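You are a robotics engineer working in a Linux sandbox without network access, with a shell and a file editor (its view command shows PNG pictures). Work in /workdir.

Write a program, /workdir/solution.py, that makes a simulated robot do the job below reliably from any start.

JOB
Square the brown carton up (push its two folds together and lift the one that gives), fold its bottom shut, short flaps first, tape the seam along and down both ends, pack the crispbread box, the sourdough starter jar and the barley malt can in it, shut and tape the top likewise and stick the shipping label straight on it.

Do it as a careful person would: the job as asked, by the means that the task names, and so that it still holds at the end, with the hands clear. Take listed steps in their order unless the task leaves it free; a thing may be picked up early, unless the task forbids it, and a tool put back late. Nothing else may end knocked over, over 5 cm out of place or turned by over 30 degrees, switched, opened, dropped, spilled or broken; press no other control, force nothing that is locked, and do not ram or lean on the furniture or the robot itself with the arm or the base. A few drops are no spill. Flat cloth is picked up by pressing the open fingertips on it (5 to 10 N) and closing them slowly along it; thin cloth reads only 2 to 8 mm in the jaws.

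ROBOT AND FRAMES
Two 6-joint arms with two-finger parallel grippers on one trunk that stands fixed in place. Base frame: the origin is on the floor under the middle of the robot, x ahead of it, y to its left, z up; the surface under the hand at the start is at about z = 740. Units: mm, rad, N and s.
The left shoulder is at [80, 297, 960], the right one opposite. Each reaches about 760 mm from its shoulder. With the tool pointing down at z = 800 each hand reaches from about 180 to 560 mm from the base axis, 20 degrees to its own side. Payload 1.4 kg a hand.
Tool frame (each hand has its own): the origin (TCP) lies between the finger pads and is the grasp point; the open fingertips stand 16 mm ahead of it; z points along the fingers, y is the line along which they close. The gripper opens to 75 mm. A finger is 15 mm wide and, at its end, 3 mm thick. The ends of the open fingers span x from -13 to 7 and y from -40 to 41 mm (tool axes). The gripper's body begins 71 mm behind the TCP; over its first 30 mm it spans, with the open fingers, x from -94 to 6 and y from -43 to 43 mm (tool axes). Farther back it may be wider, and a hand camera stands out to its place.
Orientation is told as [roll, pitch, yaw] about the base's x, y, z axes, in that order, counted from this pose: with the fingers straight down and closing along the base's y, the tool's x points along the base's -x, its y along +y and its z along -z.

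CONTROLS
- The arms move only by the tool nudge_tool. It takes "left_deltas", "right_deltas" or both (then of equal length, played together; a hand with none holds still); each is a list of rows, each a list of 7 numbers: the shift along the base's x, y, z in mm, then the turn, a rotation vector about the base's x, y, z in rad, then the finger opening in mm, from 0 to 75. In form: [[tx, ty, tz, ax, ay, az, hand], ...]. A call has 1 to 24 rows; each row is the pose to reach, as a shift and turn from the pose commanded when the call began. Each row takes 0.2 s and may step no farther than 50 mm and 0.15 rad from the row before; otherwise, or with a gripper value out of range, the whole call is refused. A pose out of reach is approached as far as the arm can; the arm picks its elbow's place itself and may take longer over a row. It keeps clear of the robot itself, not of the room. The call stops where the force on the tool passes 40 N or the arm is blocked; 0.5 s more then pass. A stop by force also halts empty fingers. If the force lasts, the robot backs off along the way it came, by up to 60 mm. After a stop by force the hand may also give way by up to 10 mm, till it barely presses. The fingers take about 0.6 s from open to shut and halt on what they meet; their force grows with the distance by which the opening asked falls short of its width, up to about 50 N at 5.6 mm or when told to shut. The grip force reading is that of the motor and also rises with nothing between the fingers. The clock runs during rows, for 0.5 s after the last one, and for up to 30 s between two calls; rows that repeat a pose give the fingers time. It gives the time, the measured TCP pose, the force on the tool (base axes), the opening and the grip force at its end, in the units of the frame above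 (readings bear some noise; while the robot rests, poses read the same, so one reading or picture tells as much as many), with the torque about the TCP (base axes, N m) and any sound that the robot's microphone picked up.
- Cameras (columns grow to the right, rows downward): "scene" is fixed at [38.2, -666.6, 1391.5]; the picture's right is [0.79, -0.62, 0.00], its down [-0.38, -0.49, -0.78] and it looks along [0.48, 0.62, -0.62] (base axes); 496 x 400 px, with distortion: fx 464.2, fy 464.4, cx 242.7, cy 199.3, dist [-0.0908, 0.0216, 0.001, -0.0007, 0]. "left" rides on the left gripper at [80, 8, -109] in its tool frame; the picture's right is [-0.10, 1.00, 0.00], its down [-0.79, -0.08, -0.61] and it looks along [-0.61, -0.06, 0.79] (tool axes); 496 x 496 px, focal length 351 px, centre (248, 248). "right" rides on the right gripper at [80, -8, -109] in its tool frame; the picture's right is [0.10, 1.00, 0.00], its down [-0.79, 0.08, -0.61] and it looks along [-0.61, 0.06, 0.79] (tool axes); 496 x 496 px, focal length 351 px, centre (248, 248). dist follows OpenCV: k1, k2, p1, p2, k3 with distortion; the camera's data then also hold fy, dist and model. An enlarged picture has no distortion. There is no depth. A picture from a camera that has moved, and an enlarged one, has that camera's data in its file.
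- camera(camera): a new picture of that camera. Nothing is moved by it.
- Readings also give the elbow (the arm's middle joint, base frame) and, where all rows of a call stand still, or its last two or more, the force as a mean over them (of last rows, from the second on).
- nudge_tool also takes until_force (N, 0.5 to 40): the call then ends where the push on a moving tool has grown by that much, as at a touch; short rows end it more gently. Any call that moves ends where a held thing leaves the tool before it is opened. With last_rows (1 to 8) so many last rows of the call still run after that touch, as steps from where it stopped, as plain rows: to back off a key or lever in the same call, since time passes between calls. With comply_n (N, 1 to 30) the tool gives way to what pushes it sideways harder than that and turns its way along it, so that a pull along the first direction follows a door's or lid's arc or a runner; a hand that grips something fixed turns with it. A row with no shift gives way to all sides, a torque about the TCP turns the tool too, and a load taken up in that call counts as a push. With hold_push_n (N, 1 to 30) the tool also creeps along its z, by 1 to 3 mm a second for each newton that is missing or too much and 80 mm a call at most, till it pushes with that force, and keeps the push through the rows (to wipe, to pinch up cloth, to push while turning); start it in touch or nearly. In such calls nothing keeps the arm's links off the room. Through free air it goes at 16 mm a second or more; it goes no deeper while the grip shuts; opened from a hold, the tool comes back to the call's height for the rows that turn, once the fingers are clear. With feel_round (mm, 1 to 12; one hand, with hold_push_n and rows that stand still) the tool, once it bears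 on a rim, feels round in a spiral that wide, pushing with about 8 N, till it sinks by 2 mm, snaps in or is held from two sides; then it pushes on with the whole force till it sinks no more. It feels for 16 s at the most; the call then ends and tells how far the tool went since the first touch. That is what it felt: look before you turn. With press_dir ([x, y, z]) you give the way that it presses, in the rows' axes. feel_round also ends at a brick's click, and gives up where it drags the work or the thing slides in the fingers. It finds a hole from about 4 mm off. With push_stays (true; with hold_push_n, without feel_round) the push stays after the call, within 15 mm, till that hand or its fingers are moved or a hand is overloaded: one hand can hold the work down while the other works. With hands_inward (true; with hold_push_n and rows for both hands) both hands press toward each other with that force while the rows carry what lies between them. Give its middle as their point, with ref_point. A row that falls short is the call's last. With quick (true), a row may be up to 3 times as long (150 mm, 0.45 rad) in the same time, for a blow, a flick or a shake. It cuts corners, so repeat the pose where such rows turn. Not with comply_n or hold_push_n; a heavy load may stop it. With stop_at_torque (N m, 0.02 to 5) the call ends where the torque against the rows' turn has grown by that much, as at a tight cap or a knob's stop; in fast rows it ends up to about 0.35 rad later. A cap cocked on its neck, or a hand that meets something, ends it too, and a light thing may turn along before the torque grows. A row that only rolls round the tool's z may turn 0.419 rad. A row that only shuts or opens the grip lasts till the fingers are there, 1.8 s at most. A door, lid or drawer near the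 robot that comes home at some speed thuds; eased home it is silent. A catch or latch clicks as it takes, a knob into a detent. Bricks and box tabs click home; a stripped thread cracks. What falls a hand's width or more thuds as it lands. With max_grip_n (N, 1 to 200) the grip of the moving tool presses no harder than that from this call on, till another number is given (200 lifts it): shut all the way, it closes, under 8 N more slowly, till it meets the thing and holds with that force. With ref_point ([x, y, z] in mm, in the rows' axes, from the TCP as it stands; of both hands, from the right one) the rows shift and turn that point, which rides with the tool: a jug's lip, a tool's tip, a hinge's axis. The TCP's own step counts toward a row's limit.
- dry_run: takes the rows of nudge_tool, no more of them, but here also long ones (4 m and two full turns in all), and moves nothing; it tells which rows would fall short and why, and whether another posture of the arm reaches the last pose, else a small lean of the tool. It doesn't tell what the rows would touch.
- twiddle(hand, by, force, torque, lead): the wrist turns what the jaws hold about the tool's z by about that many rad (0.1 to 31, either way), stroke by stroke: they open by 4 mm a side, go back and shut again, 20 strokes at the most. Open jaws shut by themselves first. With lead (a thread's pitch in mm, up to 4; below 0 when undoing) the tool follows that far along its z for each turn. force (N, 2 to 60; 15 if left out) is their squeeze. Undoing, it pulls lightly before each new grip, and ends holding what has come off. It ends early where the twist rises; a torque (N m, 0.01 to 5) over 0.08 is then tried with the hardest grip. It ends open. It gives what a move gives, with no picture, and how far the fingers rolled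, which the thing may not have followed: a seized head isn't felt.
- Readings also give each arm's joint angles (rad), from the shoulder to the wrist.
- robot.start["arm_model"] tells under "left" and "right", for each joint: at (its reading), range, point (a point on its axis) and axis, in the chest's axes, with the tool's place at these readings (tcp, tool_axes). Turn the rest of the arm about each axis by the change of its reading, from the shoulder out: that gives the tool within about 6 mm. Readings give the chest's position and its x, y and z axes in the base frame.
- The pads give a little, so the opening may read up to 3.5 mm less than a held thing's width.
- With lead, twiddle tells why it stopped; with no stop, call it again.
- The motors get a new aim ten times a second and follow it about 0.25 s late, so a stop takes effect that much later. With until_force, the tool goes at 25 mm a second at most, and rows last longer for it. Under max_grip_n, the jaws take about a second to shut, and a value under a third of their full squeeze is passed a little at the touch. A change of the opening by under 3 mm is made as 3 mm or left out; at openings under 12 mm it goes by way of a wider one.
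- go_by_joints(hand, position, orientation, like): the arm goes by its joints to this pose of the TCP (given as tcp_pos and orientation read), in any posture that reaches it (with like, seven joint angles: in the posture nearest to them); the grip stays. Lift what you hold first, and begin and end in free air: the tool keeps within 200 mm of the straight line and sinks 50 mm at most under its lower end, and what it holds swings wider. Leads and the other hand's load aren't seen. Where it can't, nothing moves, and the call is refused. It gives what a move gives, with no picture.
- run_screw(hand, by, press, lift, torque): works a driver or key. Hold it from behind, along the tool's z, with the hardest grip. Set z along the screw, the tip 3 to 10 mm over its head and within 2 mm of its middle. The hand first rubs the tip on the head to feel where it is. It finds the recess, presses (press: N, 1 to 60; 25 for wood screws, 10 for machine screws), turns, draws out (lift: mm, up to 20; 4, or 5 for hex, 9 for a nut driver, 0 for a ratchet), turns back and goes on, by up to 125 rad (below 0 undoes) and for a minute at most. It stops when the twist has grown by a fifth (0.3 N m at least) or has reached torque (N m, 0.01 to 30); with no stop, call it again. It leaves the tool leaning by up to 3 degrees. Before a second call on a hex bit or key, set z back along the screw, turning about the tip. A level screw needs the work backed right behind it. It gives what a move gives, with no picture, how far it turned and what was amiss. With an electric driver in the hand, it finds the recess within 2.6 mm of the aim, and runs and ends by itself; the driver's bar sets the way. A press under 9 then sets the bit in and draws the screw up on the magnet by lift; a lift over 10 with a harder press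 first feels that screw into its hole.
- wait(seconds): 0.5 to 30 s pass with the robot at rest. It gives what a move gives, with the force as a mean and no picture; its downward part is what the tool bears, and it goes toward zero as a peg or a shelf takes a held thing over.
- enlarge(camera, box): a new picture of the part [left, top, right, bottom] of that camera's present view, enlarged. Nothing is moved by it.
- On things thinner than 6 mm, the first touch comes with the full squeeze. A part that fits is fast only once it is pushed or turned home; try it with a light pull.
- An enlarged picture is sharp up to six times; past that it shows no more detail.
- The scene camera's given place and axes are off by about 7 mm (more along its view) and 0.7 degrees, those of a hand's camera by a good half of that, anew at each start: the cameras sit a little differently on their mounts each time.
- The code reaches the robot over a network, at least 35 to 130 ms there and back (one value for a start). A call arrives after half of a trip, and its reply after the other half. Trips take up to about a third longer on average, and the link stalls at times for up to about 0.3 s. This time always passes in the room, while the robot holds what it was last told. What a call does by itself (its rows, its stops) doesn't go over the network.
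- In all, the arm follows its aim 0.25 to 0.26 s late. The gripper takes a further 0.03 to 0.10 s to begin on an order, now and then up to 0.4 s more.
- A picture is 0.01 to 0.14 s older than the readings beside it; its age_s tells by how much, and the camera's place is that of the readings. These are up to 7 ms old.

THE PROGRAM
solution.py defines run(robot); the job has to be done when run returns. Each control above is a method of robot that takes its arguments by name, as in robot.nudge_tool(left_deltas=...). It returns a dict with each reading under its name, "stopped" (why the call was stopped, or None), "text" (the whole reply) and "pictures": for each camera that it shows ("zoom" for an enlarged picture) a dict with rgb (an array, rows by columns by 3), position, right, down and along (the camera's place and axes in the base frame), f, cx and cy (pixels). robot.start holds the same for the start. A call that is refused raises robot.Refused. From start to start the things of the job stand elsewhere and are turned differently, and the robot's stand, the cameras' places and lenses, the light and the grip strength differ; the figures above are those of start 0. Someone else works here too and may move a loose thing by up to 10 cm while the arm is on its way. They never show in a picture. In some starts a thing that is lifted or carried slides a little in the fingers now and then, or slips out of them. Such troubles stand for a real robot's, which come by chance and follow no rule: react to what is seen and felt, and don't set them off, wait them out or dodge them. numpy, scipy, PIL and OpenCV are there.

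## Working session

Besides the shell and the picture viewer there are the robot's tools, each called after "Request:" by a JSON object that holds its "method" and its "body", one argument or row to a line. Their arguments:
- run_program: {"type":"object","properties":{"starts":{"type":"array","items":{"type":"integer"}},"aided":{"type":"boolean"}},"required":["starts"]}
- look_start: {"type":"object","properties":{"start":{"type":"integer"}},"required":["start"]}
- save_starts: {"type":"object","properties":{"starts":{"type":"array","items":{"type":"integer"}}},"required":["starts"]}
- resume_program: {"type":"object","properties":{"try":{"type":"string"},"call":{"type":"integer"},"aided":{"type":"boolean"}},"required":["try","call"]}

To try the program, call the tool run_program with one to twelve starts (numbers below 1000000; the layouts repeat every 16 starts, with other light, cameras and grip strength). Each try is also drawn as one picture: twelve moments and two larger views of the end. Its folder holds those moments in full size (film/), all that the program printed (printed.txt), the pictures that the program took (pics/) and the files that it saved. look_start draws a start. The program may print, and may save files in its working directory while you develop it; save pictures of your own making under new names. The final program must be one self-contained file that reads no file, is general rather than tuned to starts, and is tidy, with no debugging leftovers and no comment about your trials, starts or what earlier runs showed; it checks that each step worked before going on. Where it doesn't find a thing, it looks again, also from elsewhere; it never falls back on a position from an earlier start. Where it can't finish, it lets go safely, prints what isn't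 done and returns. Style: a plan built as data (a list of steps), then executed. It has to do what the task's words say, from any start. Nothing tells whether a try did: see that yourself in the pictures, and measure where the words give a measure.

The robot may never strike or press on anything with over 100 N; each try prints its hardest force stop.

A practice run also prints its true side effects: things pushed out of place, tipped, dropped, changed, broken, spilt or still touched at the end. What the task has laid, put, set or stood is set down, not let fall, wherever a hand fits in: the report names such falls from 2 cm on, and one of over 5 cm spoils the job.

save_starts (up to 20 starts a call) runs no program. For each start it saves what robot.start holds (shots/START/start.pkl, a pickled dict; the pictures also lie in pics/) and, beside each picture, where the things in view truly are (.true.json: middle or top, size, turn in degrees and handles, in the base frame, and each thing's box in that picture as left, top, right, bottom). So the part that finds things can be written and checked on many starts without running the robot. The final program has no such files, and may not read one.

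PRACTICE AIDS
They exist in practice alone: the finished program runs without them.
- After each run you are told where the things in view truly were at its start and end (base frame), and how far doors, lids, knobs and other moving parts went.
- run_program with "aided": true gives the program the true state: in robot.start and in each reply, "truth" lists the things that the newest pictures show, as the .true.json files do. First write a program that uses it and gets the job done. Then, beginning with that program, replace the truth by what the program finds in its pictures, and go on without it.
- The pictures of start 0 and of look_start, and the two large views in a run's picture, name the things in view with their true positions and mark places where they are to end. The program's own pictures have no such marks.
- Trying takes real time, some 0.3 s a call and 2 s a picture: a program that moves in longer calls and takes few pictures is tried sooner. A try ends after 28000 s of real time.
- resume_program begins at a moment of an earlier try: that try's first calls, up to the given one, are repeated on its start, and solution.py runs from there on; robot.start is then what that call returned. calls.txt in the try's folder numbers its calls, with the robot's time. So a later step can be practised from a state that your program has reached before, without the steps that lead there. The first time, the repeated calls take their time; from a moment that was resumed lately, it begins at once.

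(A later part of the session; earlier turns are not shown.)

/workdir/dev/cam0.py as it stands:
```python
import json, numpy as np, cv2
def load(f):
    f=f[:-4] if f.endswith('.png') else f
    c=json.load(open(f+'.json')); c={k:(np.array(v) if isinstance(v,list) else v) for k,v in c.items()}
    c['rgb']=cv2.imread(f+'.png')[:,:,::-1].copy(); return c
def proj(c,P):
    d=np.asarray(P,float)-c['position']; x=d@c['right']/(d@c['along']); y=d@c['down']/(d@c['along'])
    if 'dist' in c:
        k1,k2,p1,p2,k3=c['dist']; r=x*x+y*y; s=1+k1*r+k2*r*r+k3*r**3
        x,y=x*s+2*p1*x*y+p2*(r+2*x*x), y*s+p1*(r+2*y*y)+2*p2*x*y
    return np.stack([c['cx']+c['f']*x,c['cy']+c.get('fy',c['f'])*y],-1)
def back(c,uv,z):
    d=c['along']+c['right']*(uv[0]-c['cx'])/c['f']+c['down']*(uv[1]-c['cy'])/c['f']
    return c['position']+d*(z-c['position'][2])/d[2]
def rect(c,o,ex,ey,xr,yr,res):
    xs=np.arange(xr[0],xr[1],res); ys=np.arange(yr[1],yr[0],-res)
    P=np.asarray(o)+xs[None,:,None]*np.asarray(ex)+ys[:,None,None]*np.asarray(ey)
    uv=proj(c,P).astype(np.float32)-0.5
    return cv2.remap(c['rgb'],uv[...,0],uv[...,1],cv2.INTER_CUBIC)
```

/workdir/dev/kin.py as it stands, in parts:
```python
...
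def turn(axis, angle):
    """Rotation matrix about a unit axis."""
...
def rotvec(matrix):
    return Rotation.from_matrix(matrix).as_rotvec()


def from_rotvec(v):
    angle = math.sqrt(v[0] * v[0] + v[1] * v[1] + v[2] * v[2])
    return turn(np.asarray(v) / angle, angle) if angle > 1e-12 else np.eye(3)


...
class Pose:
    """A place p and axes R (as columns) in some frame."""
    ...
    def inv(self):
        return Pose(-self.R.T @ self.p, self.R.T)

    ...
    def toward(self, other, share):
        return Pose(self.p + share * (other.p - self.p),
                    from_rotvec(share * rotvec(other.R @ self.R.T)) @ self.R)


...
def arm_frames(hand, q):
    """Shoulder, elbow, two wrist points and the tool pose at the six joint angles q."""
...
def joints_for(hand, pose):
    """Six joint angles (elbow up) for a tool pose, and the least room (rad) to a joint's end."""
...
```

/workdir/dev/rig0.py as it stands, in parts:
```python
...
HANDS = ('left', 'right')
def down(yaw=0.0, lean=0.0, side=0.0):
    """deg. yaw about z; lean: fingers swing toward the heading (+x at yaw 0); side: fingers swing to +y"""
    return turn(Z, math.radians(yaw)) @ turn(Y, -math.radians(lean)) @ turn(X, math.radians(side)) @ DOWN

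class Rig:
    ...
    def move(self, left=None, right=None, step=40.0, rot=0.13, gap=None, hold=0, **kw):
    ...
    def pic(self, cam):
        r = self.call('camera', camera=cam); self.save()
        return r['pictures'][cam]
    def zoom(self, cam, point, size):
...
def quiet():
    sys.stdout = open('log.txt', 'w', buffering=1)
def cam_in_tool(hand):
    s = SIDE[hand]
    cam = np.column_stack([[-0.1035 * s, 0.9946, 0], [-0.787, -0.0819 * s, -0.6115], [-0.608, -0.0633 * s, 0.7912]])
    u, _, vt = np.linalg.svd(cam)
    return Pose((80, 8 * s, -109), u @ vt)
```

Request:
{"method": "run_program", "body": {
  "starts": [4,9]
}}

```text
start 4: the program ran to its end; ended at 119 s after 93 calls; force stops 0; side effects: none; picture: runs/006_start4/film.png
truly, at the start (base frame, mm): crispbread box middle [374.0, 374.0, 773.0], turned -178.0 degrees; brown carton inside top [400.0, 75.0, 818.0], turned -90.0 degrees; sourdough starter jar middle [333.0, -216.0, 776.0], turned -179.0 degrees; barley malt can middle [304.0, -420.0, 775.0], turned 76.0 degrees; shipping label middle [520.0, 345.0, 815.0], turned -90.0 degrees; brown carton back bottom flap middle [356.0, -75.0, 751.0], turned to 0.0 degrees (shut 90.0, open 0.0); brown carton front bottom flap middle [356.0, 75.0, 742.0], turned to 0.0 degrees (shut 90.0, open 0.0); brown carton back wall middle [445.0, -75.0, 751.0], turned to 178.0 degrees (shut 90.0, open 0.0); brown carton left bottom flap middle [360.0, 110.0, 748.0], turned to 0.0 degrees (shut 90.0, open 0.0); brown carton left wall middle [445.0, 110.0, 748.0], turned to 2.0 degrees (shut 90.0, open 0.0); brown carton back top flap middle [534.0, -75.0, 751.0], turned to 0.0 degrees (shut 90.0, open 0.0); brown carton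 left top flap middle [530.0, 110.0, 748.0], turned to 0.0 degrees (shut 90.0, open 0.0); brown carton front top flap middle [534.0, 75.0, 742.0], turned to 0.0 degrees (shut 90.0, open 0.0); label feeder middle [546.0, 345.0, 777.0], turned -90.0 degrees; bakery door lever middle [139.0, 586.0, 1021.0], turned to -0.0 degrees (shut 0.0, open 40.0)
truly, at the end (base frame, mm): brown carton middle [445.0, 75.0, 742.0], turned -90.0 degrees; crispbread box middle [374.0, 374.0, 773.0], turned -178.0 degrees; brown carton inside top [400.0, 75.0, 818.0], turned -90.0 degrees; sourdough starter jar middle [333.0, -216.0, 776.0], turned -179.0 degrees; barley malt can middle [304.0, -420.0, 775.0], turned 76.0 degrees; shipping label middle [520.0, 345.0, 815.0], turned -90.0 degrees; bakery door lever middle [139.0, 586.0, 1021.0], turned to -0.0 degrees (shut 0.0, open 40.0); brown carton left bottom flap middle [360.0, 110.0, 748.0], turned to 0.0 degrees (shut 90.0, open 0.0); brown carton front bottom flap middle [356.0, 75.0, 742.0], turned to 0.0 degrees (shut 90.0, open 0.0); label feeder middle [546.0, 345.0, 777.0], turned -90.0 degrees; brown carton left wall middle [445.0, 110.0, 748.0], turned to 2.0 degrees (shut 90.0, open 0.0); brown carton right bottom flap middle [360.0, -110.0, 744.0], turned to -0.0 degrees (shut 90.0, open 0.0); brown carton back bottom flap middle [356.0, -75.0, 751.0], turned to 0.0 degrees (shut 90.0, open 0.0); brown carton right wall middle [445.0, -110.0, 744.0], turned to 2.0 degrees (shut 90.0, open 0.0); red tape gun middle [589.0, -336.0, 769.0], turned 10.0 degrees; brown carton left top flap middle [530.0, 110.0, 748.0], turned to 0.0 degrees (shut 90.0, open 0.0)
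truly, parts that move: brown carton back bottom flap turns from 90 (shut) to 0 (open) degrees: 0 at the start, 0 to 0 on the way, 0 at the end; brown carton front bottom flap turns from 90 (shut) to 0 (open) degrees: 0 at the start, 0 to 0 on the way, 0 at the end; brown carton back wall turns from 90 (shut) to 0 (open) degrees: 178 at the start, 178 to 178 on the way, 178 at the end; brown carton left bottom flap turns from 90 (shut) to 0 (open) degrees: 0 at the start, 0 to 0 on the way, 0 at the end; brown carton left wall turns from 90 (shut) to 0 (open) degrees: 2 at the start, 2 to 2 on the way, 2 at the end; brown carton back top flap turns from 90 (shut) to 0 (open) degrees: 0 at the start, 0 to 0 on the way, 0 at the end; brown carton left top flap turns from 90 (shut) to 0 (open) degrees: 0 at the start, 0 to 0 on the way, 0 at the end; brown carton front top flap turns from 90 (shut) to 0 (open) degrees: 0 at the start, 0 to 0 on the way, 0 at the end

start 9: the program ran to its end; ended at 120 s after 93 calls; force stops 0; side effects: none; picture: runs/006_start9/film.png
truly, at the start (base frame, mm): crispbread box middle [437.0, 249.0, 773.0], turned 18.0 degrees; brown carton inside top [450.0, 75.0, 818.0], turned -90.0 degrees; sourdough starter jar middle [375.0, -225.0, 776.0], turned 55.0 degrees; barley malt can middle [377.0, -396.0, 775.0], turned -156.0 degrees; shipping label middle [570.0, 345.0, 815.0], turned -90.0 degrees; brown carton back bottom flap middle [406.0, -75.0, 751.0], turned to 0.0 degrees (shut 90.0, open 0.0); brown carton left bottom flap middle [410.0, 110.0, 748.0], turned to 0.0 degrees (shut 90.0, open 0.0); brown carton right bottom flap middle [410.0, -110.0, 744.0], turned to -0.0 degrees (shut 90.0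, open 0.0); brown carton front bottom flap middle [406.0, 75.0, 742.0], turned to 0.0 degrees (shut 90.0, open 0.0); brown carton left wall middle [495.0, 110.0, 748.0], turned to 2.0 degrees (shut 90.0, open 0.0); brown carton back wall middle [495.0, -75.0, 751.0], turned to 178.0 degrees (shut 90.0, open 0.0); brown carton left top flap middle [580.0, 110.0, 748.0], turned to 0.0 degrees (shut 90.0, open 0.0); brown carton front top flap middle [584.0, 75.0, 742.0], turned to 0.0 degrees (shut 90.0, open 0.0); brown carton back top flap middle [584.0, -75.0, 751.0], turned to 0.0 degrees (shut 90.0, open 0.0); label feeder middle [596.0, 345.0, 777.0], turned -90.0 degrees
truly, at the end (base frame, mm): brown carton middle [495.0, 75.0, 742.0], turned -90.0 degrees; crispbread box middle [441.0, 252.0, 773.0], turned 17.0 degrees; brown carton inside top [450.0, 75.0, 818.0], turned -90.0 degrees; sourdough starter jar middle [375.0, -225.0, 776.0], turned 55.0 degrees; barley malt can middle [377.0, -396.0, 775.0], turned -156.0 degrees; shipping label middle [570.0, 345.0, 815.0], turned -90.0 degrees; bakery door lever middle [188.0, 586.0, 1021.0], turned to -0.0 degrees (shut 0.0, open 40.0); brown carton left bottom flap middle [410.0, 110.0, 748.0], turned to 0.0 degrees (shut 90.0, open 0.0); brown carton front bottom flap middle [406.0, 75.0, 742.0], turned to 0.0 degrees (shut 90.0, open 0.0); brown carton right bottom flap middle [410.0, -110.0, 744.0], turned to -0.0 degrees (shut 90.0, open 0.0); brown carton left wall middle [495.0, 110.0, 748.0], turned to 2.0 degrees (shut 90.0, open 0.0); label feeder middle [596.0, 345.0, 777.0], turned -90.0 degrees; brown carton back bottom flap middle [406.0, -75.0, 751.0], turned to 0.0 degrees (shut 90.0,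 open 0.0); bakery door middle [-100.0, 586.0, 999.0], turned to 0.0 degrees (shut 0.0, open 100.0); brown carton right wall middle [495.0, -110.0, 744.0], turned to 2.0 degrees (shut 90.0, open 0.0)
truly, parts that move: brown carton back bottom flap turns from 90 (shut) to 0 (open) degrees: 0 at the start, 0 to 0 on the way, 0 at the end; brown carton left bottom flap turns from 90 (shut) to 0 (open) degrees: 0 at the start, 0 to 0 on the way, 0 at the end; brown carton right bottom flap turns from 90 (shut) to 0 (open) degrees: -0 at the start, -0 to -0 on the way, -0 at the end; brown carton front bottom flap turns from 90 (shut) to 0 (open) degrees: 0 at the start, 0 to 0 on the way, 0 at the end; brown carton left wall turns from 90 (shut) to 0 (open) degrees: 2 at the start, 2 to 2 on the way, 2 at the end; brown carton back wall turns from 90 (shut) to 0 (open) degrees: 178 at the start, 178 to 178 on the way, 178 at the end; brown carton left top flap turns from 90 (shut) to 0 (open) degrees: 0 at the start, 0 to 0 on the way, 0 at the end; brown carton front top flap turns from 90 (shut) to 0 (open) degrees: 0 at the start, 0 to 0 on the way, 0 at the end
```

```bash
cd /workdir; tail -1 runs/006_start4/log.txt; cat > tmp/t.py <<'EOF'
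import sys; sys.path.insert(0,'dev')
from rig0 import *
for run in ('006_start4','006_start9'):
  log=pickle.load(open(f'runs/{run}/state.pkl','rb'))
  for h in HANDS:
    E=[];D=[];Q=[]
    for a,b in zip(log,log[1:]):
        A,B=Pose(*a['cmd'][h]),Pose(*b['cmd'][h])
        if np.linalg.norm(A.p-B.p)<1: continue
        qb=joints_for(h,B)[0]; d=qb-joints_for(h,A.toward(B,0.9))[0]
        E.append(np.delete(b['last'][h+'_joint angles'],2)-qb); D.append(d); Q.append(qb)
    E=np.array(E[:-1])*1000;D=np.array(D[:-1])
    print(run,h)
    for j in range(6):
        p=D[:,j]>0.006;n=D[:,j]<-0.006
        print(' j',j,'+: %.1f±%.1f'%(E[p,j].mean(),E[p,j].std()),' -: %.1f±%.1f'%(E[n,j].mean(),E[n,j].std()))
EOF
python3 tmp/t.py; dev/mont.py 006_start4 5-21 s=0.6 c=4
```

```text
190.97229409217834
006_start4 left
 j 0 +: -4.8±3.0  -: 7.3±4.0
 j 1 +: -14.6±14.1  -: 18.6±7.0
 j 2 +: -14.0±4.3  -: 20.3±11.8
 j 3 +: -25.5±12.7  -: 29.6±6.3
 j 4 +: -17.0±3.2  -: 19.2±2.8
 j 5 +: -19.8±4.0  -: 18.0±5.5
006_start4 right
 j 0 +: -5.2±4.9  -: 7.6±3.8
 j 1 +: -18.7±10.1  -: 19.2±6.1
 j 2 +: -12.9±6.7  -: 22.5±6.9
 j 3 +: -20.8±15.6  -: 28.1±4.9
 j 4 +: -20.0±14.6  -: 24.8±4.0
 j 5 +: -20.5±4.4  -: 24.3±8.3
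006_start9 left
 j 0 +: -4.6±4.1  -: 4.9±2.0
 j 1 +: -15.0±10.5  -: 22.6±6.2
 j 2 +: -12.8±3.2  -: 19.1±8.2
 j 3 +: -24.4±8.9  -: 27.8±3.3
 j 4 +: -22.8±3.3  -: 22.9±4.2
 j 5 +: -23.9±4.8  -: 19.4±6.1
006_start9 right
 j 0 +: -6.6±2.5  -: 6.7±2.1
 j 1 +: -16.0±9.2  -: 18.4±7.7
 j 2 +: -15.7±1.8  -: 19.8±5.9
 j 3 +: -22.8±16.0  -: 35.1±5.6
 j 4 +: -21.7±14.3  -: 23.8±2.7
 j 5 +: -23.5±3.8  -: 25.8±8.3
/workdir/runs/006_start4 7 (1188, 594)
```

View /workdir/tmp/a.png

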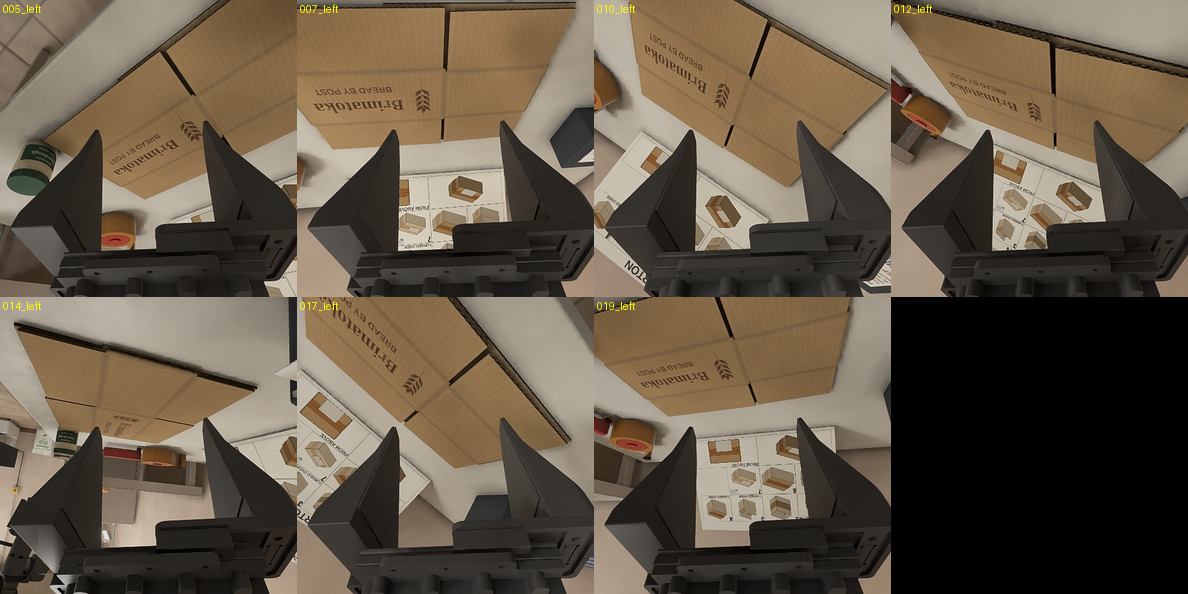

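```bash
cd /workdir; cat > solution.py <<'EOF'
import sys; sys.path.insert(0,'/workdir/dev')
from rig0 import *
def run(robot):
    quiet()
    g=Rig(robot); t0=time.time(); rng=np.random.default_rng(1)
    park={'left':Pose((230,400,960),down(0,10)),'right':Pose((230,-380,960),down(0,10))}
    g.move(**park); g.pic('scene')
    c=Pose((409,92,742),turn(Z,math.radians(-50)))
    g.zoom('scene',c((75,0,10)),470)
    g.zoom('scene',c((-30,0,10)),330)
    g.zoom('scene',c((180,0,10)),330)
EOF
```

```text
(no output)
```

Request:
{"method": "run_program", "body": {
  "starts": [8]
}}

```text
start 8: the program ran to its end; ended at 3 s after 5 calls; force stops 0; side effects: none; picture: runs/007_start8/film.png
truly, at the start (base frame, mm): brown carton middle [409.0, 92.0, 742.0], turned -50.0 degrees; crispbread box middle [342.0, 338.0, 773.0], turned -52.0 degrees; brown carton inside top [375.0, 63.0, 818.0], turned -50.0 degrees; sourdough starter jar middle [450.0, -228.0, 776.0], turned -179.0 degrees; barley malt can middle [320.0, -235.0, 775.0], turned -104.0 degrees; shipping label middle [503.0, 473.0, 815.0], turned -58.0 degrees; brown carton left wall middle [387.0, 119.0, 748.0], turned to 2.0 degrees (shut 90.0, open 0.0); brown carton left top flap middle [452.0, 173.0, 748.0], turned to 0.0 degrees (shut 90.0, open 0.0); brown carton left bottom flap middle [321.0, 64.0, 748.0], turned to 0.0 degrees (shut 90.0, open 0.0); brown carton front bottom flap middle [341.0, 35.0, 742.0], turned to 0.0 degrees (shut 90.0, open 0.0); brown carton front top flap middle [477.0, 148.0, 742.0], turned to 0.0 degrees (shut 90.0, open 0.0); brown carton back bottom flap middle [436.0, -81.0, 751.0], turned to 0.0 degrees (shut 90.0, open 0.0); brown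 carton back wall middle [505.0, -24.0, 751.0], turned to 178.0 degrees (shut 90.0, open 0.0); label feeder middle [525.0, 487.0, 777.0], turned -58.0 degrees; brown carton back top flap middle [573.0, 33.0, 751.0], turned to 0.0 degrees (shut 90.0, open 0.0)
truly, at the end (base frame, mm): brown carton middle [409.0, 92.0, 742.0], turned -50.0 degrees; crispbread box middle [342.0, 338.0, 773.0], turned -52.0 degrees; brown carton inside top [375.0, 63.0, 818.0], turned -50.0 degrees; sourdough starter jar middle [450.0, -228.0, 776.0], turned -179.0 degrees; barley malt can middle [320.0, -235.0, 775.0], turned -104.0 degrees; shipping label middle [503.0, 473.0, 815.0], turned -58.0 degrees; bakery door lever middle [139.0, 686.0, 1021.0], turned to -0.0 degrees (shut 0.0, open 40.0); label feeder middle [525.0, 487.0, 777.0], turned -58.0 degrees; brown carton left top flap middle [452.0, 173.0, 748.0], turned to 0.0 degrees (shut 90.0, open 0.0); brown carton left wall middle [387.0, 119.0, 748.0], turned to 2.0 degrees (shut 90.0, open 0.0); brown carton left bottom flap middle [321.0, 64.0, 748.0], turned to 0.0 degrees (shut 90.0, open 0.0); brown carton front top flap middle [477.0, 148.0, 742.0], turned to 0.0 degrees (shut 90.0, open 0.0); brown carton back bottom flap middle [436.0, -81.0, 751.0], turned to 0.0 degrees (shut 90.0, open 0.0); brown carton right bottom flap middle [462.0, -105.0, 744.0], turned to -0.0 degrees (shut 90.0, open 0.0); brown carton front bottom flap middle [341.0, 35.0, 742.0], turned to 0.0 degrees (shut 90.0, open 0.0)
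truly, parts that move: brown carton left wall turns from 90 (shut) to 0 (open) degrees: 2 at the start, 2 to 2 on the way, 2 at the end; brown carton left top flap turns from 90 (shut) to 0 (open) degrees: 0 at the start, 0 to 0 on the way, 0 at the end; brown carton left bottom flap turns from 90 (shut) to 0 (open) degrees: 0 at the start, 0 to 0 on the way, 0 at the end; brown carton front bottom flap turns from 90 (shut) to 0 (open) degrees: 0 at the start, 0 to 0 on the way, 0 at the end; brown carton front top flap turns from 90 (shut) to 0 (open) degrees: 0 at the start, 0 to 0 on the way, 0 at the end; brown carton back bottom flap turns from 90 (shut) to 0 (open) degrees: 0 at the start, 0 to 0 on the way, 0 at the end; brown carton back wall turns from 90 (shut) to 0 (open) degrees: 178 at the start, 178 to 178 on the way, 178 at the end; brown carton back top flap turns from 90 (shut) to 0 (open) degrees: 0 at the start, 0 to 0 on the way, 0 at the end
```

```bash
cd /workdir; cat > tmp/t.py <<'EOF'
import sys,glob; sys.path.insert(0,'dev')
from cam0 import *; from kin import *
R=turn(Z,np.radians(-50)); o=vec(409,92,0)+R@vec(75,0,0)
f=sorted(glob.glob('runs/007_start8/pics/*zoom.png'))[0]
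c=load(f)
im=rect(c,o+vec(0,0,752),R@X,R@Y,(-220,220),(-160,160),1/3)
for x in range(-200,220,50): cv2.line(im,(int((x+220)*3),0),(int((x+220)*3),20),(0,0,255),1)
cv2.imwrite('tmp/a.png',im[:,:,::-1])
EOF
python3 tmp/t.py
```

```text
(no output)
```

View /workdir/tmp/a.png

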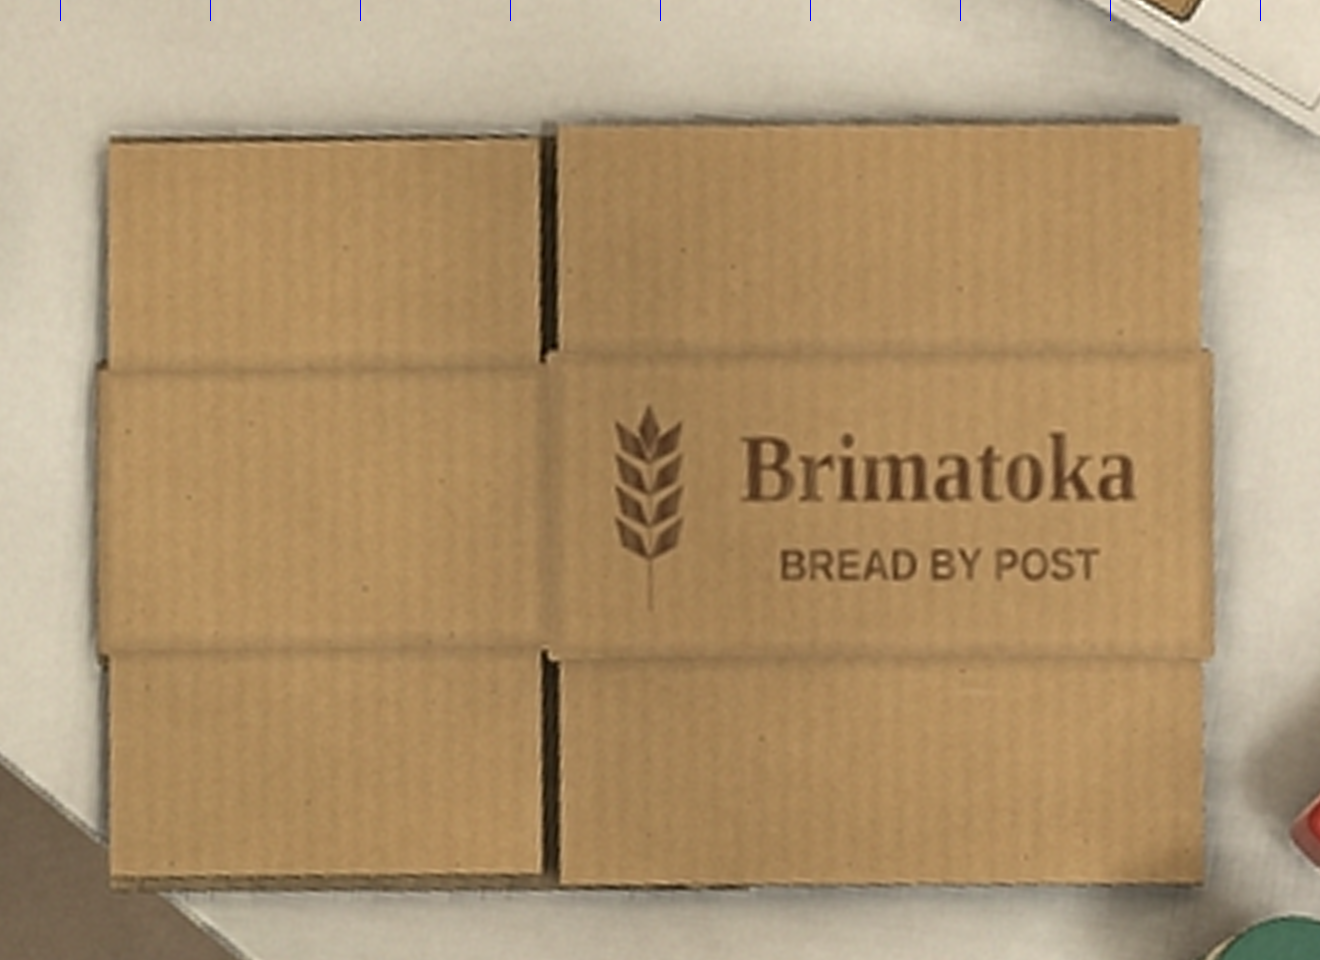

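```bash
cd /workdir; cat > dev/cal1.py <<'EOF'
import sys,glob,os; sys.path.insert(0,'/workdir/dev')
from rig0 import *; from cam0 import load
from scipy.optimize import least_squares
from scipy import ndimage as ni
def flat_edges():
    # carton frame: x from left fold to right fold, y up of carton, z above table. returns points, inward offset points
    P=[];N=[]
    def zl(x): return 7.2+ (x+185)/150*5.2 if x<-35 else 12.5
    def seg(a,b,n):
        a,b=np.array(a,float),np.array(b,float); L=np.linalg.norm(b-a)
        for t in np.arange(4,L-3,5):
            p=a+(b-a)*t/L; P.append([*p,zl(p[0])]); N.append([*n,0])
    for s in (1,-1):
        seg((-182,s*122),(-38,s*122),(0,-s)); seg((-32,s*125.7),(182,s*125.7),(0,-s))
        seg((-182,s*50),(-182,s*122),(1,0)); seg((182,s*54),(182,s*125),(-1,0))
        seg((-38,s*52),(-38,s*122),(-1,0)); seg((-32,s*54),(-32,s*125),(1,0))
    return np.array(P),np.array(N)
def camof(c): 
    R=np.column_stack([c['right'],c['down'],c['along']]); u,_,vt=np.linalg.svd(R); return Pose(c['position'],u@vt)
def pr(c,C,P):
    d=C.inv()(P); return np.array([c['cx'],c['cy']])+c['f']*d[:,:2]/d[:,2:]
def fit(c,W,Nn,dbg=None):
    im=c['rgb'].astype(np.float32); F=cv2.GaussianBlur(im[...,0]-im[...,2],(0,0),0.8)
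    dark=((im.max(2)<95)&(F<14)).astype(np.uint8); dark=cv2.morphologyEx(dark,cv2.MORPH_OPEN,np.ones((9,9),np.uint8)); dark=cv2.dilate(dark,np.ones((9,9),np.uint8))
    dark[340:]=1
    C0=camof(c); x=np.zeros(6)
    mk=lambda x: C0*Pose(x[:3],from_rotvec(x[3:]/300))
    slot=np.abs(W0[:,0]+35)<4
    for rng in (35,25,15,8,4,2.5,2.5):
        C=mk(x); uv=pr(c,C,W); T=np.cross(Nn,Z); t=pr(c,C,W+T)-uv; n=np.stack([-t[:,1],t[:,0]],1); n/=np.linalg.norm(n,axis=1)[:,None]
        n*=np.sign(((pr(c,C,W+Nn)-uv)*n).sum(1))[:,None]
        s=np.arange(-rng-1,rng+1.01,0.5); S=(uv[:,None]+s[None,:,None]*n[:,None]).astype(np.float32)-0.5
        v=cv2.remap(F,S[...,0],S[...,1],cv2.INTER_LINEAR,borderMode=cv2.BORDER_REPLICATE); d=cv2.remap(dark,S[...,0],S[...,1],cv2.INTER_NEAREST,borderValue=1)
        gr=(v[:,4:]-v[:,:-4])*(1-d[:,2:-2]); k=gr.argmax(1); ok=(gr.max(1)>14)&(k>0)&(k<gr.shape[1]-1)
        if rng>8: ok&=~slot
        i=np.nonzero(ok)[0]; k=k[i]; a,b,cc=gr[i,k-1],gr[i,k],gr[i,k+1]
        off=s[k+2]+0.25*(a-cc)/(a-2*b+cc-1e-6); tgt=uv[i]+off[:,None]*n[i]
        def res(x): return np.r_[((pr(c,mk(x),W[i])-tgt)*n[i]).sum(1),x[:3]/(3 if rng>8 else 30),x[3:]/100]
        r=least_squares(res,x,loss='cauchy',f_scale=max(0.4,rng/8)); x=r.x
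    e=res(x)[:-6]; cov=np.linalg.inv(r.jac.T@r.jac)*0.3**2
    if dbg is not None:
        o=c['rgb'].copy()
        for p in pr(c,mk(x),W): cv2.circle(o,(int(p[0]),int(p[1])),1,(0,255,0),-1)
        dbg.append(o)
    return mk(x),len(i),np.sqrt(np.mean(np.minimum(e**2,1))),np.sqrt(np.diag(cov)),(i,tgt,n[i])
W0,N0=flat_edges()
if __name__=='__main__':
  out={}
  for run,cx in (('006_start4',445),('006_start9',495)):
    T=Pose((cx,0,740),turn(Z,-math.pi/2)); W=T(W0); Nn=N0@T.R.T
    log={l['n']:l for l in pickle.load(open(f'runs/{run}/state.pkl','rb'))}
    ns=[int(l.split()[0]) for l in open(f'runs/{run}/calls.txt') if 'camera' in l][1:]
    fs=[f for f in sorted(glob.glob(f'runs/{run}/pics/*.png')) if 'scene' not in f and '000' not in f]
    dbg=[]; out[run]=[]
    for f,n in zip(fs,ns):
        c=load(f); h='left' if 'left' in f else 'right'
        C,k,e,sd,m=fit(c,W,Nn,dbg); C0=camof(c); l=log[n]['last']
        q=np.delete(l[h+'_joint angles'],2)
        prev=[log[j] for j in sorted(log) if j<n-1 and np.linalg.norm(log[j]['cmd'][h][0]-log[n]['cmd'][h][0])>1][-1]
        out[run].append(dict(h=h,C=(C.p,C.R),C0=(C0.p,C0.R),q=q,qc=joints_for(h,Pose(*log[n]['cmd'][h]))[0],e=e,k=k,sd=sd,m=m,W=W,f=c['f']))
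        if run=='006_start4' and h=='left': print(f[-12:],k,'%.2f'%e,'dp',C.p-C0.p,'dR(tool)',np.degrees(cam_in_tool(h).R@rotvec(C0.R.T@C.R)),'sd',sd[[0,1,2]])
    cv2.imwrite(f'tmp/{run}.png',np.vstack([np.hstack(dbg[i*4:i*4+4]) for i in range(2)])[:,:,::-1])
  pickle.dump(out,open('tmp/cal.pkl','wb'))
EOF
python3 dev/cal1.py
```

```text
005_left.png 158 0.28 dp [-2.56  3.69  1.83] dR(tool) [ 1.05  2.03 -4.29] sd [0.24 0.53 0.24]
007_left.png 201 0.22 dp [-0.48 -3.15  0.72] dR(tool) [-0.39  2.12 -3.22] sd [0.2  0.27 0.1 ]
010_left.png 196 0.21 dp [ 0.86 -1.5   8.48] dR(tool) [-0.37  1.58 -4.59] sd [0.21 0.23 0.1 ]
012_left.png 195 0.32 dp [-3.01  2.25  3.46] dR(tool) [-0.17  1.88 -4.08] sd [0.22 0.17 0.15]
014_left.png 213 0.27 dp [-8.92  5.22 -1.63] dR(tool) [ 1.63 -1.4  -5.21] sd [0.23 0.12 0.12]
017_left.png 194 0.22 dp [ 4.12 -0.62  4.43] dR(tool) [-1.49  0.85 -3.23] sd [0.22 0.2  0.17]
019_left.png 166 0.22 dp [-3.89 -0.02  1.57] dR(tool) [ 0.63  2.08 -3.46] sd [0.33 0.5  0.13]
022_left.png 171 0.32 dp [-7.64  7.99 -7.92] dR(tool) [ 2.22 -0.18 -4.78] sd [0.47 0.28 0.15]
024_left.png 175 0.22 dp [-0.67  4.13  1.95] dR(tool) [ 1.61  2.27 -3.46] sd [0.38 0.57 0.28]
026_left.png 176 0.23 dp [-9.75  2.46  1.33] dR(tool) [ 1.72 -1.13 -5.32] sd [0.34 0.22 0.18]
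029_left.png 148 0.27 dp [-4.07 10.74 -9.41] dR(tool) [ 2.7   0.44 -4.07] sd [0.41 0.24 0.15]
031_left.png 189 0.34 dp [-4.7   9.73 -3.22] dR(tool) [ 2.46  0.73 -4.23] sd [0.34 0.2  0.1 ]
033_left.png 104 0.28 dp [-1.18  2.83 11.8 ] dR(tool) [ 1.05  1.09 -4.86] sd [0.58 0.99 1.37]
036_left.png 107 0.19 dp [ 1.63  4.29 10.34] dR(tool) [-0.43  2.01 -4.77] sd [0.39 0.54 0.23]
038_left.png 134 0.25 dp [-0.52  1.77  0.87] dR(tool) [ 1.7   2.33 -3.92] sd [0.77 0.55 0.14]
040_left.png 197 0.25 dp [-7.99  0.39  0.38] dR(tool) [ 1.91  0.87 -4.79] sd [0.29 0.45 0.13]
043_left.png 218 0.21 dp [-6.64 -0.98  6.21] dR(tool) [ 1.73  0.66 -5.04] sd [0.18 0.25 0.19]
045_left.png 218 0.18 dp [-9.27 12.22 -5.36] dR(tool) [ 1.1  -2.18 -5.24] sd [0.36 0.24 0.13]
048_left.png 198 0.19 dp [ 4.98 -0.42  7.44] dR(tool) [-1.3   0.87 -3.91] sd [0.39 0.32 0.16]
050_left.png 191 0.26 dp [-2.81  7.28 -5.87] dR(tool) [ 1.6   1.85 -3.04] sd [0.28 0.3  0.13]
053_left.png 138 0.27 dp [ 0.07 11.38 -1.  ] dR(tool) [ 3.06  1.21 -3.2 ] sd [1.05 0.21 0.37]
055_left.png 151 0.35 dp [-5.74  4.68  1.24] dR(tool) [ 0.79  2.2  -3.57] sd [0.23 0.27 0.15]
```

```bash
cd /workdir; cat > dev/cal2.py <<'EOF'
import sys; sys.path.insert(0,'/workdir/dev')
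from rig0 import *
from scipy.optimize import least_squares
D=pickle.load(open('tmp/cal.pkl','rb'))
def tau(h,q):
    def V(q):
        sh,el,wr,ce,T=arm_frames(h,q)
        return 9.81e-3*(1.47*(sh[2]+el[2])/2+0.98*(el[2]+wr[2])/2+0.47*wr[2]+0.40*ce[2]+0.37*T((-44,0,-130))[2]+0.5*T((-35,0,-80))[2])
    return np.array([-(V(q+e*1e-4)-V(q-e*1e-4))/2e-4 for e in np.eye(6)])
for run in D:
  for h in HANDS:
    S=[d for d in D[run] if d['h']==h and d['e']<0.4 and d['k']>90]
    T=np.array([tau(h,d['q']) for d in S]); G=np.array([np.clip((d['qc']-d['q'])/np.array([6,18,17,27,21,22])*1e3,-1,1) for d in S])
    cam=cam_in_tool(h)
    def res(x,mode):
        r=[]
        for d,t,g in zip(S,T,G):
            dq=x[:6].copy()
            if 'f' in mode: dq+=x[12:18]*t
            if 'm' in mode: dq+=x[18:24]*g
            if 's' in mode: dq+=x[24:30]*np.tanh(t/0.03)*[0,1,0,1,1,1]
            Tt=arm_frames(h,d['q']+dq/1000)[-1]; T0=arm_frames(h,d['q'])[-1]
            C=Tt*T0.inv()*Pose(*d['C0'])*Pose(x[6:9],from_rotvec(x[9:12]/1000)); Ct=Pose(*d['C'])
            r+=[*(C.p-Ct.p),*(rotvec(C.R@Ct.R.T)*300)]
        return np.r_[r,x[:6]/50,x[6:9]/4,x[9:12]/8,x[12:]/100]
    for mode in ('','f','fm','fs','fms'):
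        r=least_squares(res,np.zeros(30),args=(mode,),loss='soft_l1'); e=r.fun[:len(S)*6].reshape(-1,6); x=r.x
        print(run,h,mode,len(S),'rms %.2f %.2f'%(e[:,:3].std(),e[:,3:].std()))
        if mode in('fms',):
            np.set_printoptions(precision=1)
            print('   off',x[:6],'cam',x[6:12],'\n   flex',x[12:18],'mot',x[18:24],'sgn',x[24:30])
EOF
python3 dev/cal2.py
```

```text
006_start4 left  22 rms 1.61 1.28
006_start4 left f 22 rms 1.63 1.19
006_start4 left fm 22 rms 1.58 0.99
006_start4 left fs 22 rms 1.63 1.16
006_start4 left fms 22 rms 1.58 0.94
   off [-26.7   1.9 -12.8 -24.3 -32.3  45. ] cam [ 0.5 -2.1 -2.6 -6.8 -4.9 -7. ] 
   flex [-0.   0.3 -0.3  3.1 13.3 -9.4] mot [-3.6 -1.  -0.4 -2.9 -3.1 -3.6] sgn [-0.   7.5 -0.  60.8 -3.2  0.1]
006_start4 right  21 rms 1.84 1.38
006_start4 right f 21 rms 1.52 1.33
006_start4 right fm 21 rms 1.48 1.14
006_start4 right fs 21 rms 1.52 1.37
006_start4 right fms 21 rms 1.48 1.15
   off [  7.1  -8.1  25.4 -66.5 -17.3 -14.1] cam [ 1.7 -1.5 -1.5 -6.7 -4.2 -6.3] 
   flex [0.  2.1 1.3 5.  7.3 2.3] mot [-4.1 -1.5 -1.5 -2.7 -4.5 -3.6] sgn [ -0.  -33.8   0.    1.5   0.2   7.7]
006_start9 left  20 rms 1.15 0.98
006_start9 left f 20 rms 0.97 0.98
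006_start9 left fm 20 rms 0.87 0.90
006_start9 left fs 20 rms 0.96 0.99
006_start9 left fms 20 rms 0.86 0.91
   off [  4.3  -3.4   9.1 -19.7   1.4  20. ] cam [-2.5  4.8 -3.5  3.6 -1.9 -0.3] 
   flex [-0.   1.6  1.   4.3 -7.9 -6.6] mot [-2.3 -0.7 -0.   0.5 -2.1 -2. ] sgn [  0.  -13.9   0.  -12.1   1.1   2.2]
006_start9 right  22 rms 2.63 1.17
006_start9 right f 22 rms 1.99 1.44
006_start9 right fm 22 rms 1.99 1.28
006_start9 right fs 22 rms 1.96 1.50
006_start9 right fms 22 rms 1.96 1.32
   off [ 12.2 -11.7  30.8 -86.4  -4.7  15.8] cam [  3.9  -3.3  -2.  -13.3  -4.4  -5.2] 
   flex [-0.   3.1  3.3 13.5  1.3 -0.3] mot [-2.6 -0.5 -2.  -1.7 -3.8 -1.9] sgn [  0.  -51.2  -0.   -2.6  -0.6   9.3]
```

```bash
cd /workdir; cat > tmp/t.py <<'EOF'
import sys; sys.path.insert(0,'dev')
from rig0 import *
def jac(h,q):
    T=arm_frames(h,q)[-1]; J=[]
    for e in np.eye(6):
        U=arm_frames(h,q+e*1e-5)[-1]; J.append(np.r_[(U.p-T.p)/1000,rotvec(U.R@T.R.T)]/1e-5)
    return np.array(J).T
for run in ('006_start4','006_start9'):
  log=pickle.load(open(f'runs/{run}/state.pkl','rb'))
  for h in HANDS:
    E=[];Tq=[]
    for a,b in zip(log,log[1:]):
        A,B=Pose(*a['cmd'][h]),Pose(*b['cmd'][h])
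        if np.linalg.norm(A.p-B.p)<1: continue
        q=np.delete(b['last'][h+'_joint angles'],2)
        E.append(q-joints_for(h,B)[0]); Tq.append(jac(h,q).T@np.r_[b['last'][h+'_wrist_force'],b['last'][h+'_torque']])
    E=np.array(E[:-1]);Tq=np.array(Tq[:-1])
    out=[]
    for j in range(6):
        k=np.polyfit(E[:,j],Tq[:,j],1); out.append('%.0f(%.2f,%.2f)'%(k[0],k[1],(Tq[:,j]-np.polyval(k,E[:,j])).std()))
    print(run,h,*out)
EOF
python3 tmp/t.py
```

```text
006_start4 left 45(-0.13,0.47) -12(0.28,0.58) 77(-0.04,0.59) -22(0.40,0.75) -5(-0.01,0.18) 3(0.05,0.12)
006_start4 right 36(-0.08,0.44) -14(0.25,0.57) 68(-0.14,0.77) -19(0.13,0.90) -3(0.01,0.12) 5(-0.05,0.15)
006_start9 left 53(-0.11,0.48) -7(0.36,0.48) 78(0.10,0.44) -21(0.45,0.69) -3(-0.00,0.19) 3(0.05,0.10)
006_start9 right 43(-0.03,0.44) -7(0.27,0.52) 69(0.14,0.59) -17(0.27,0.82) -3(0.00,0.13) 5(-0.04,0.14)
```

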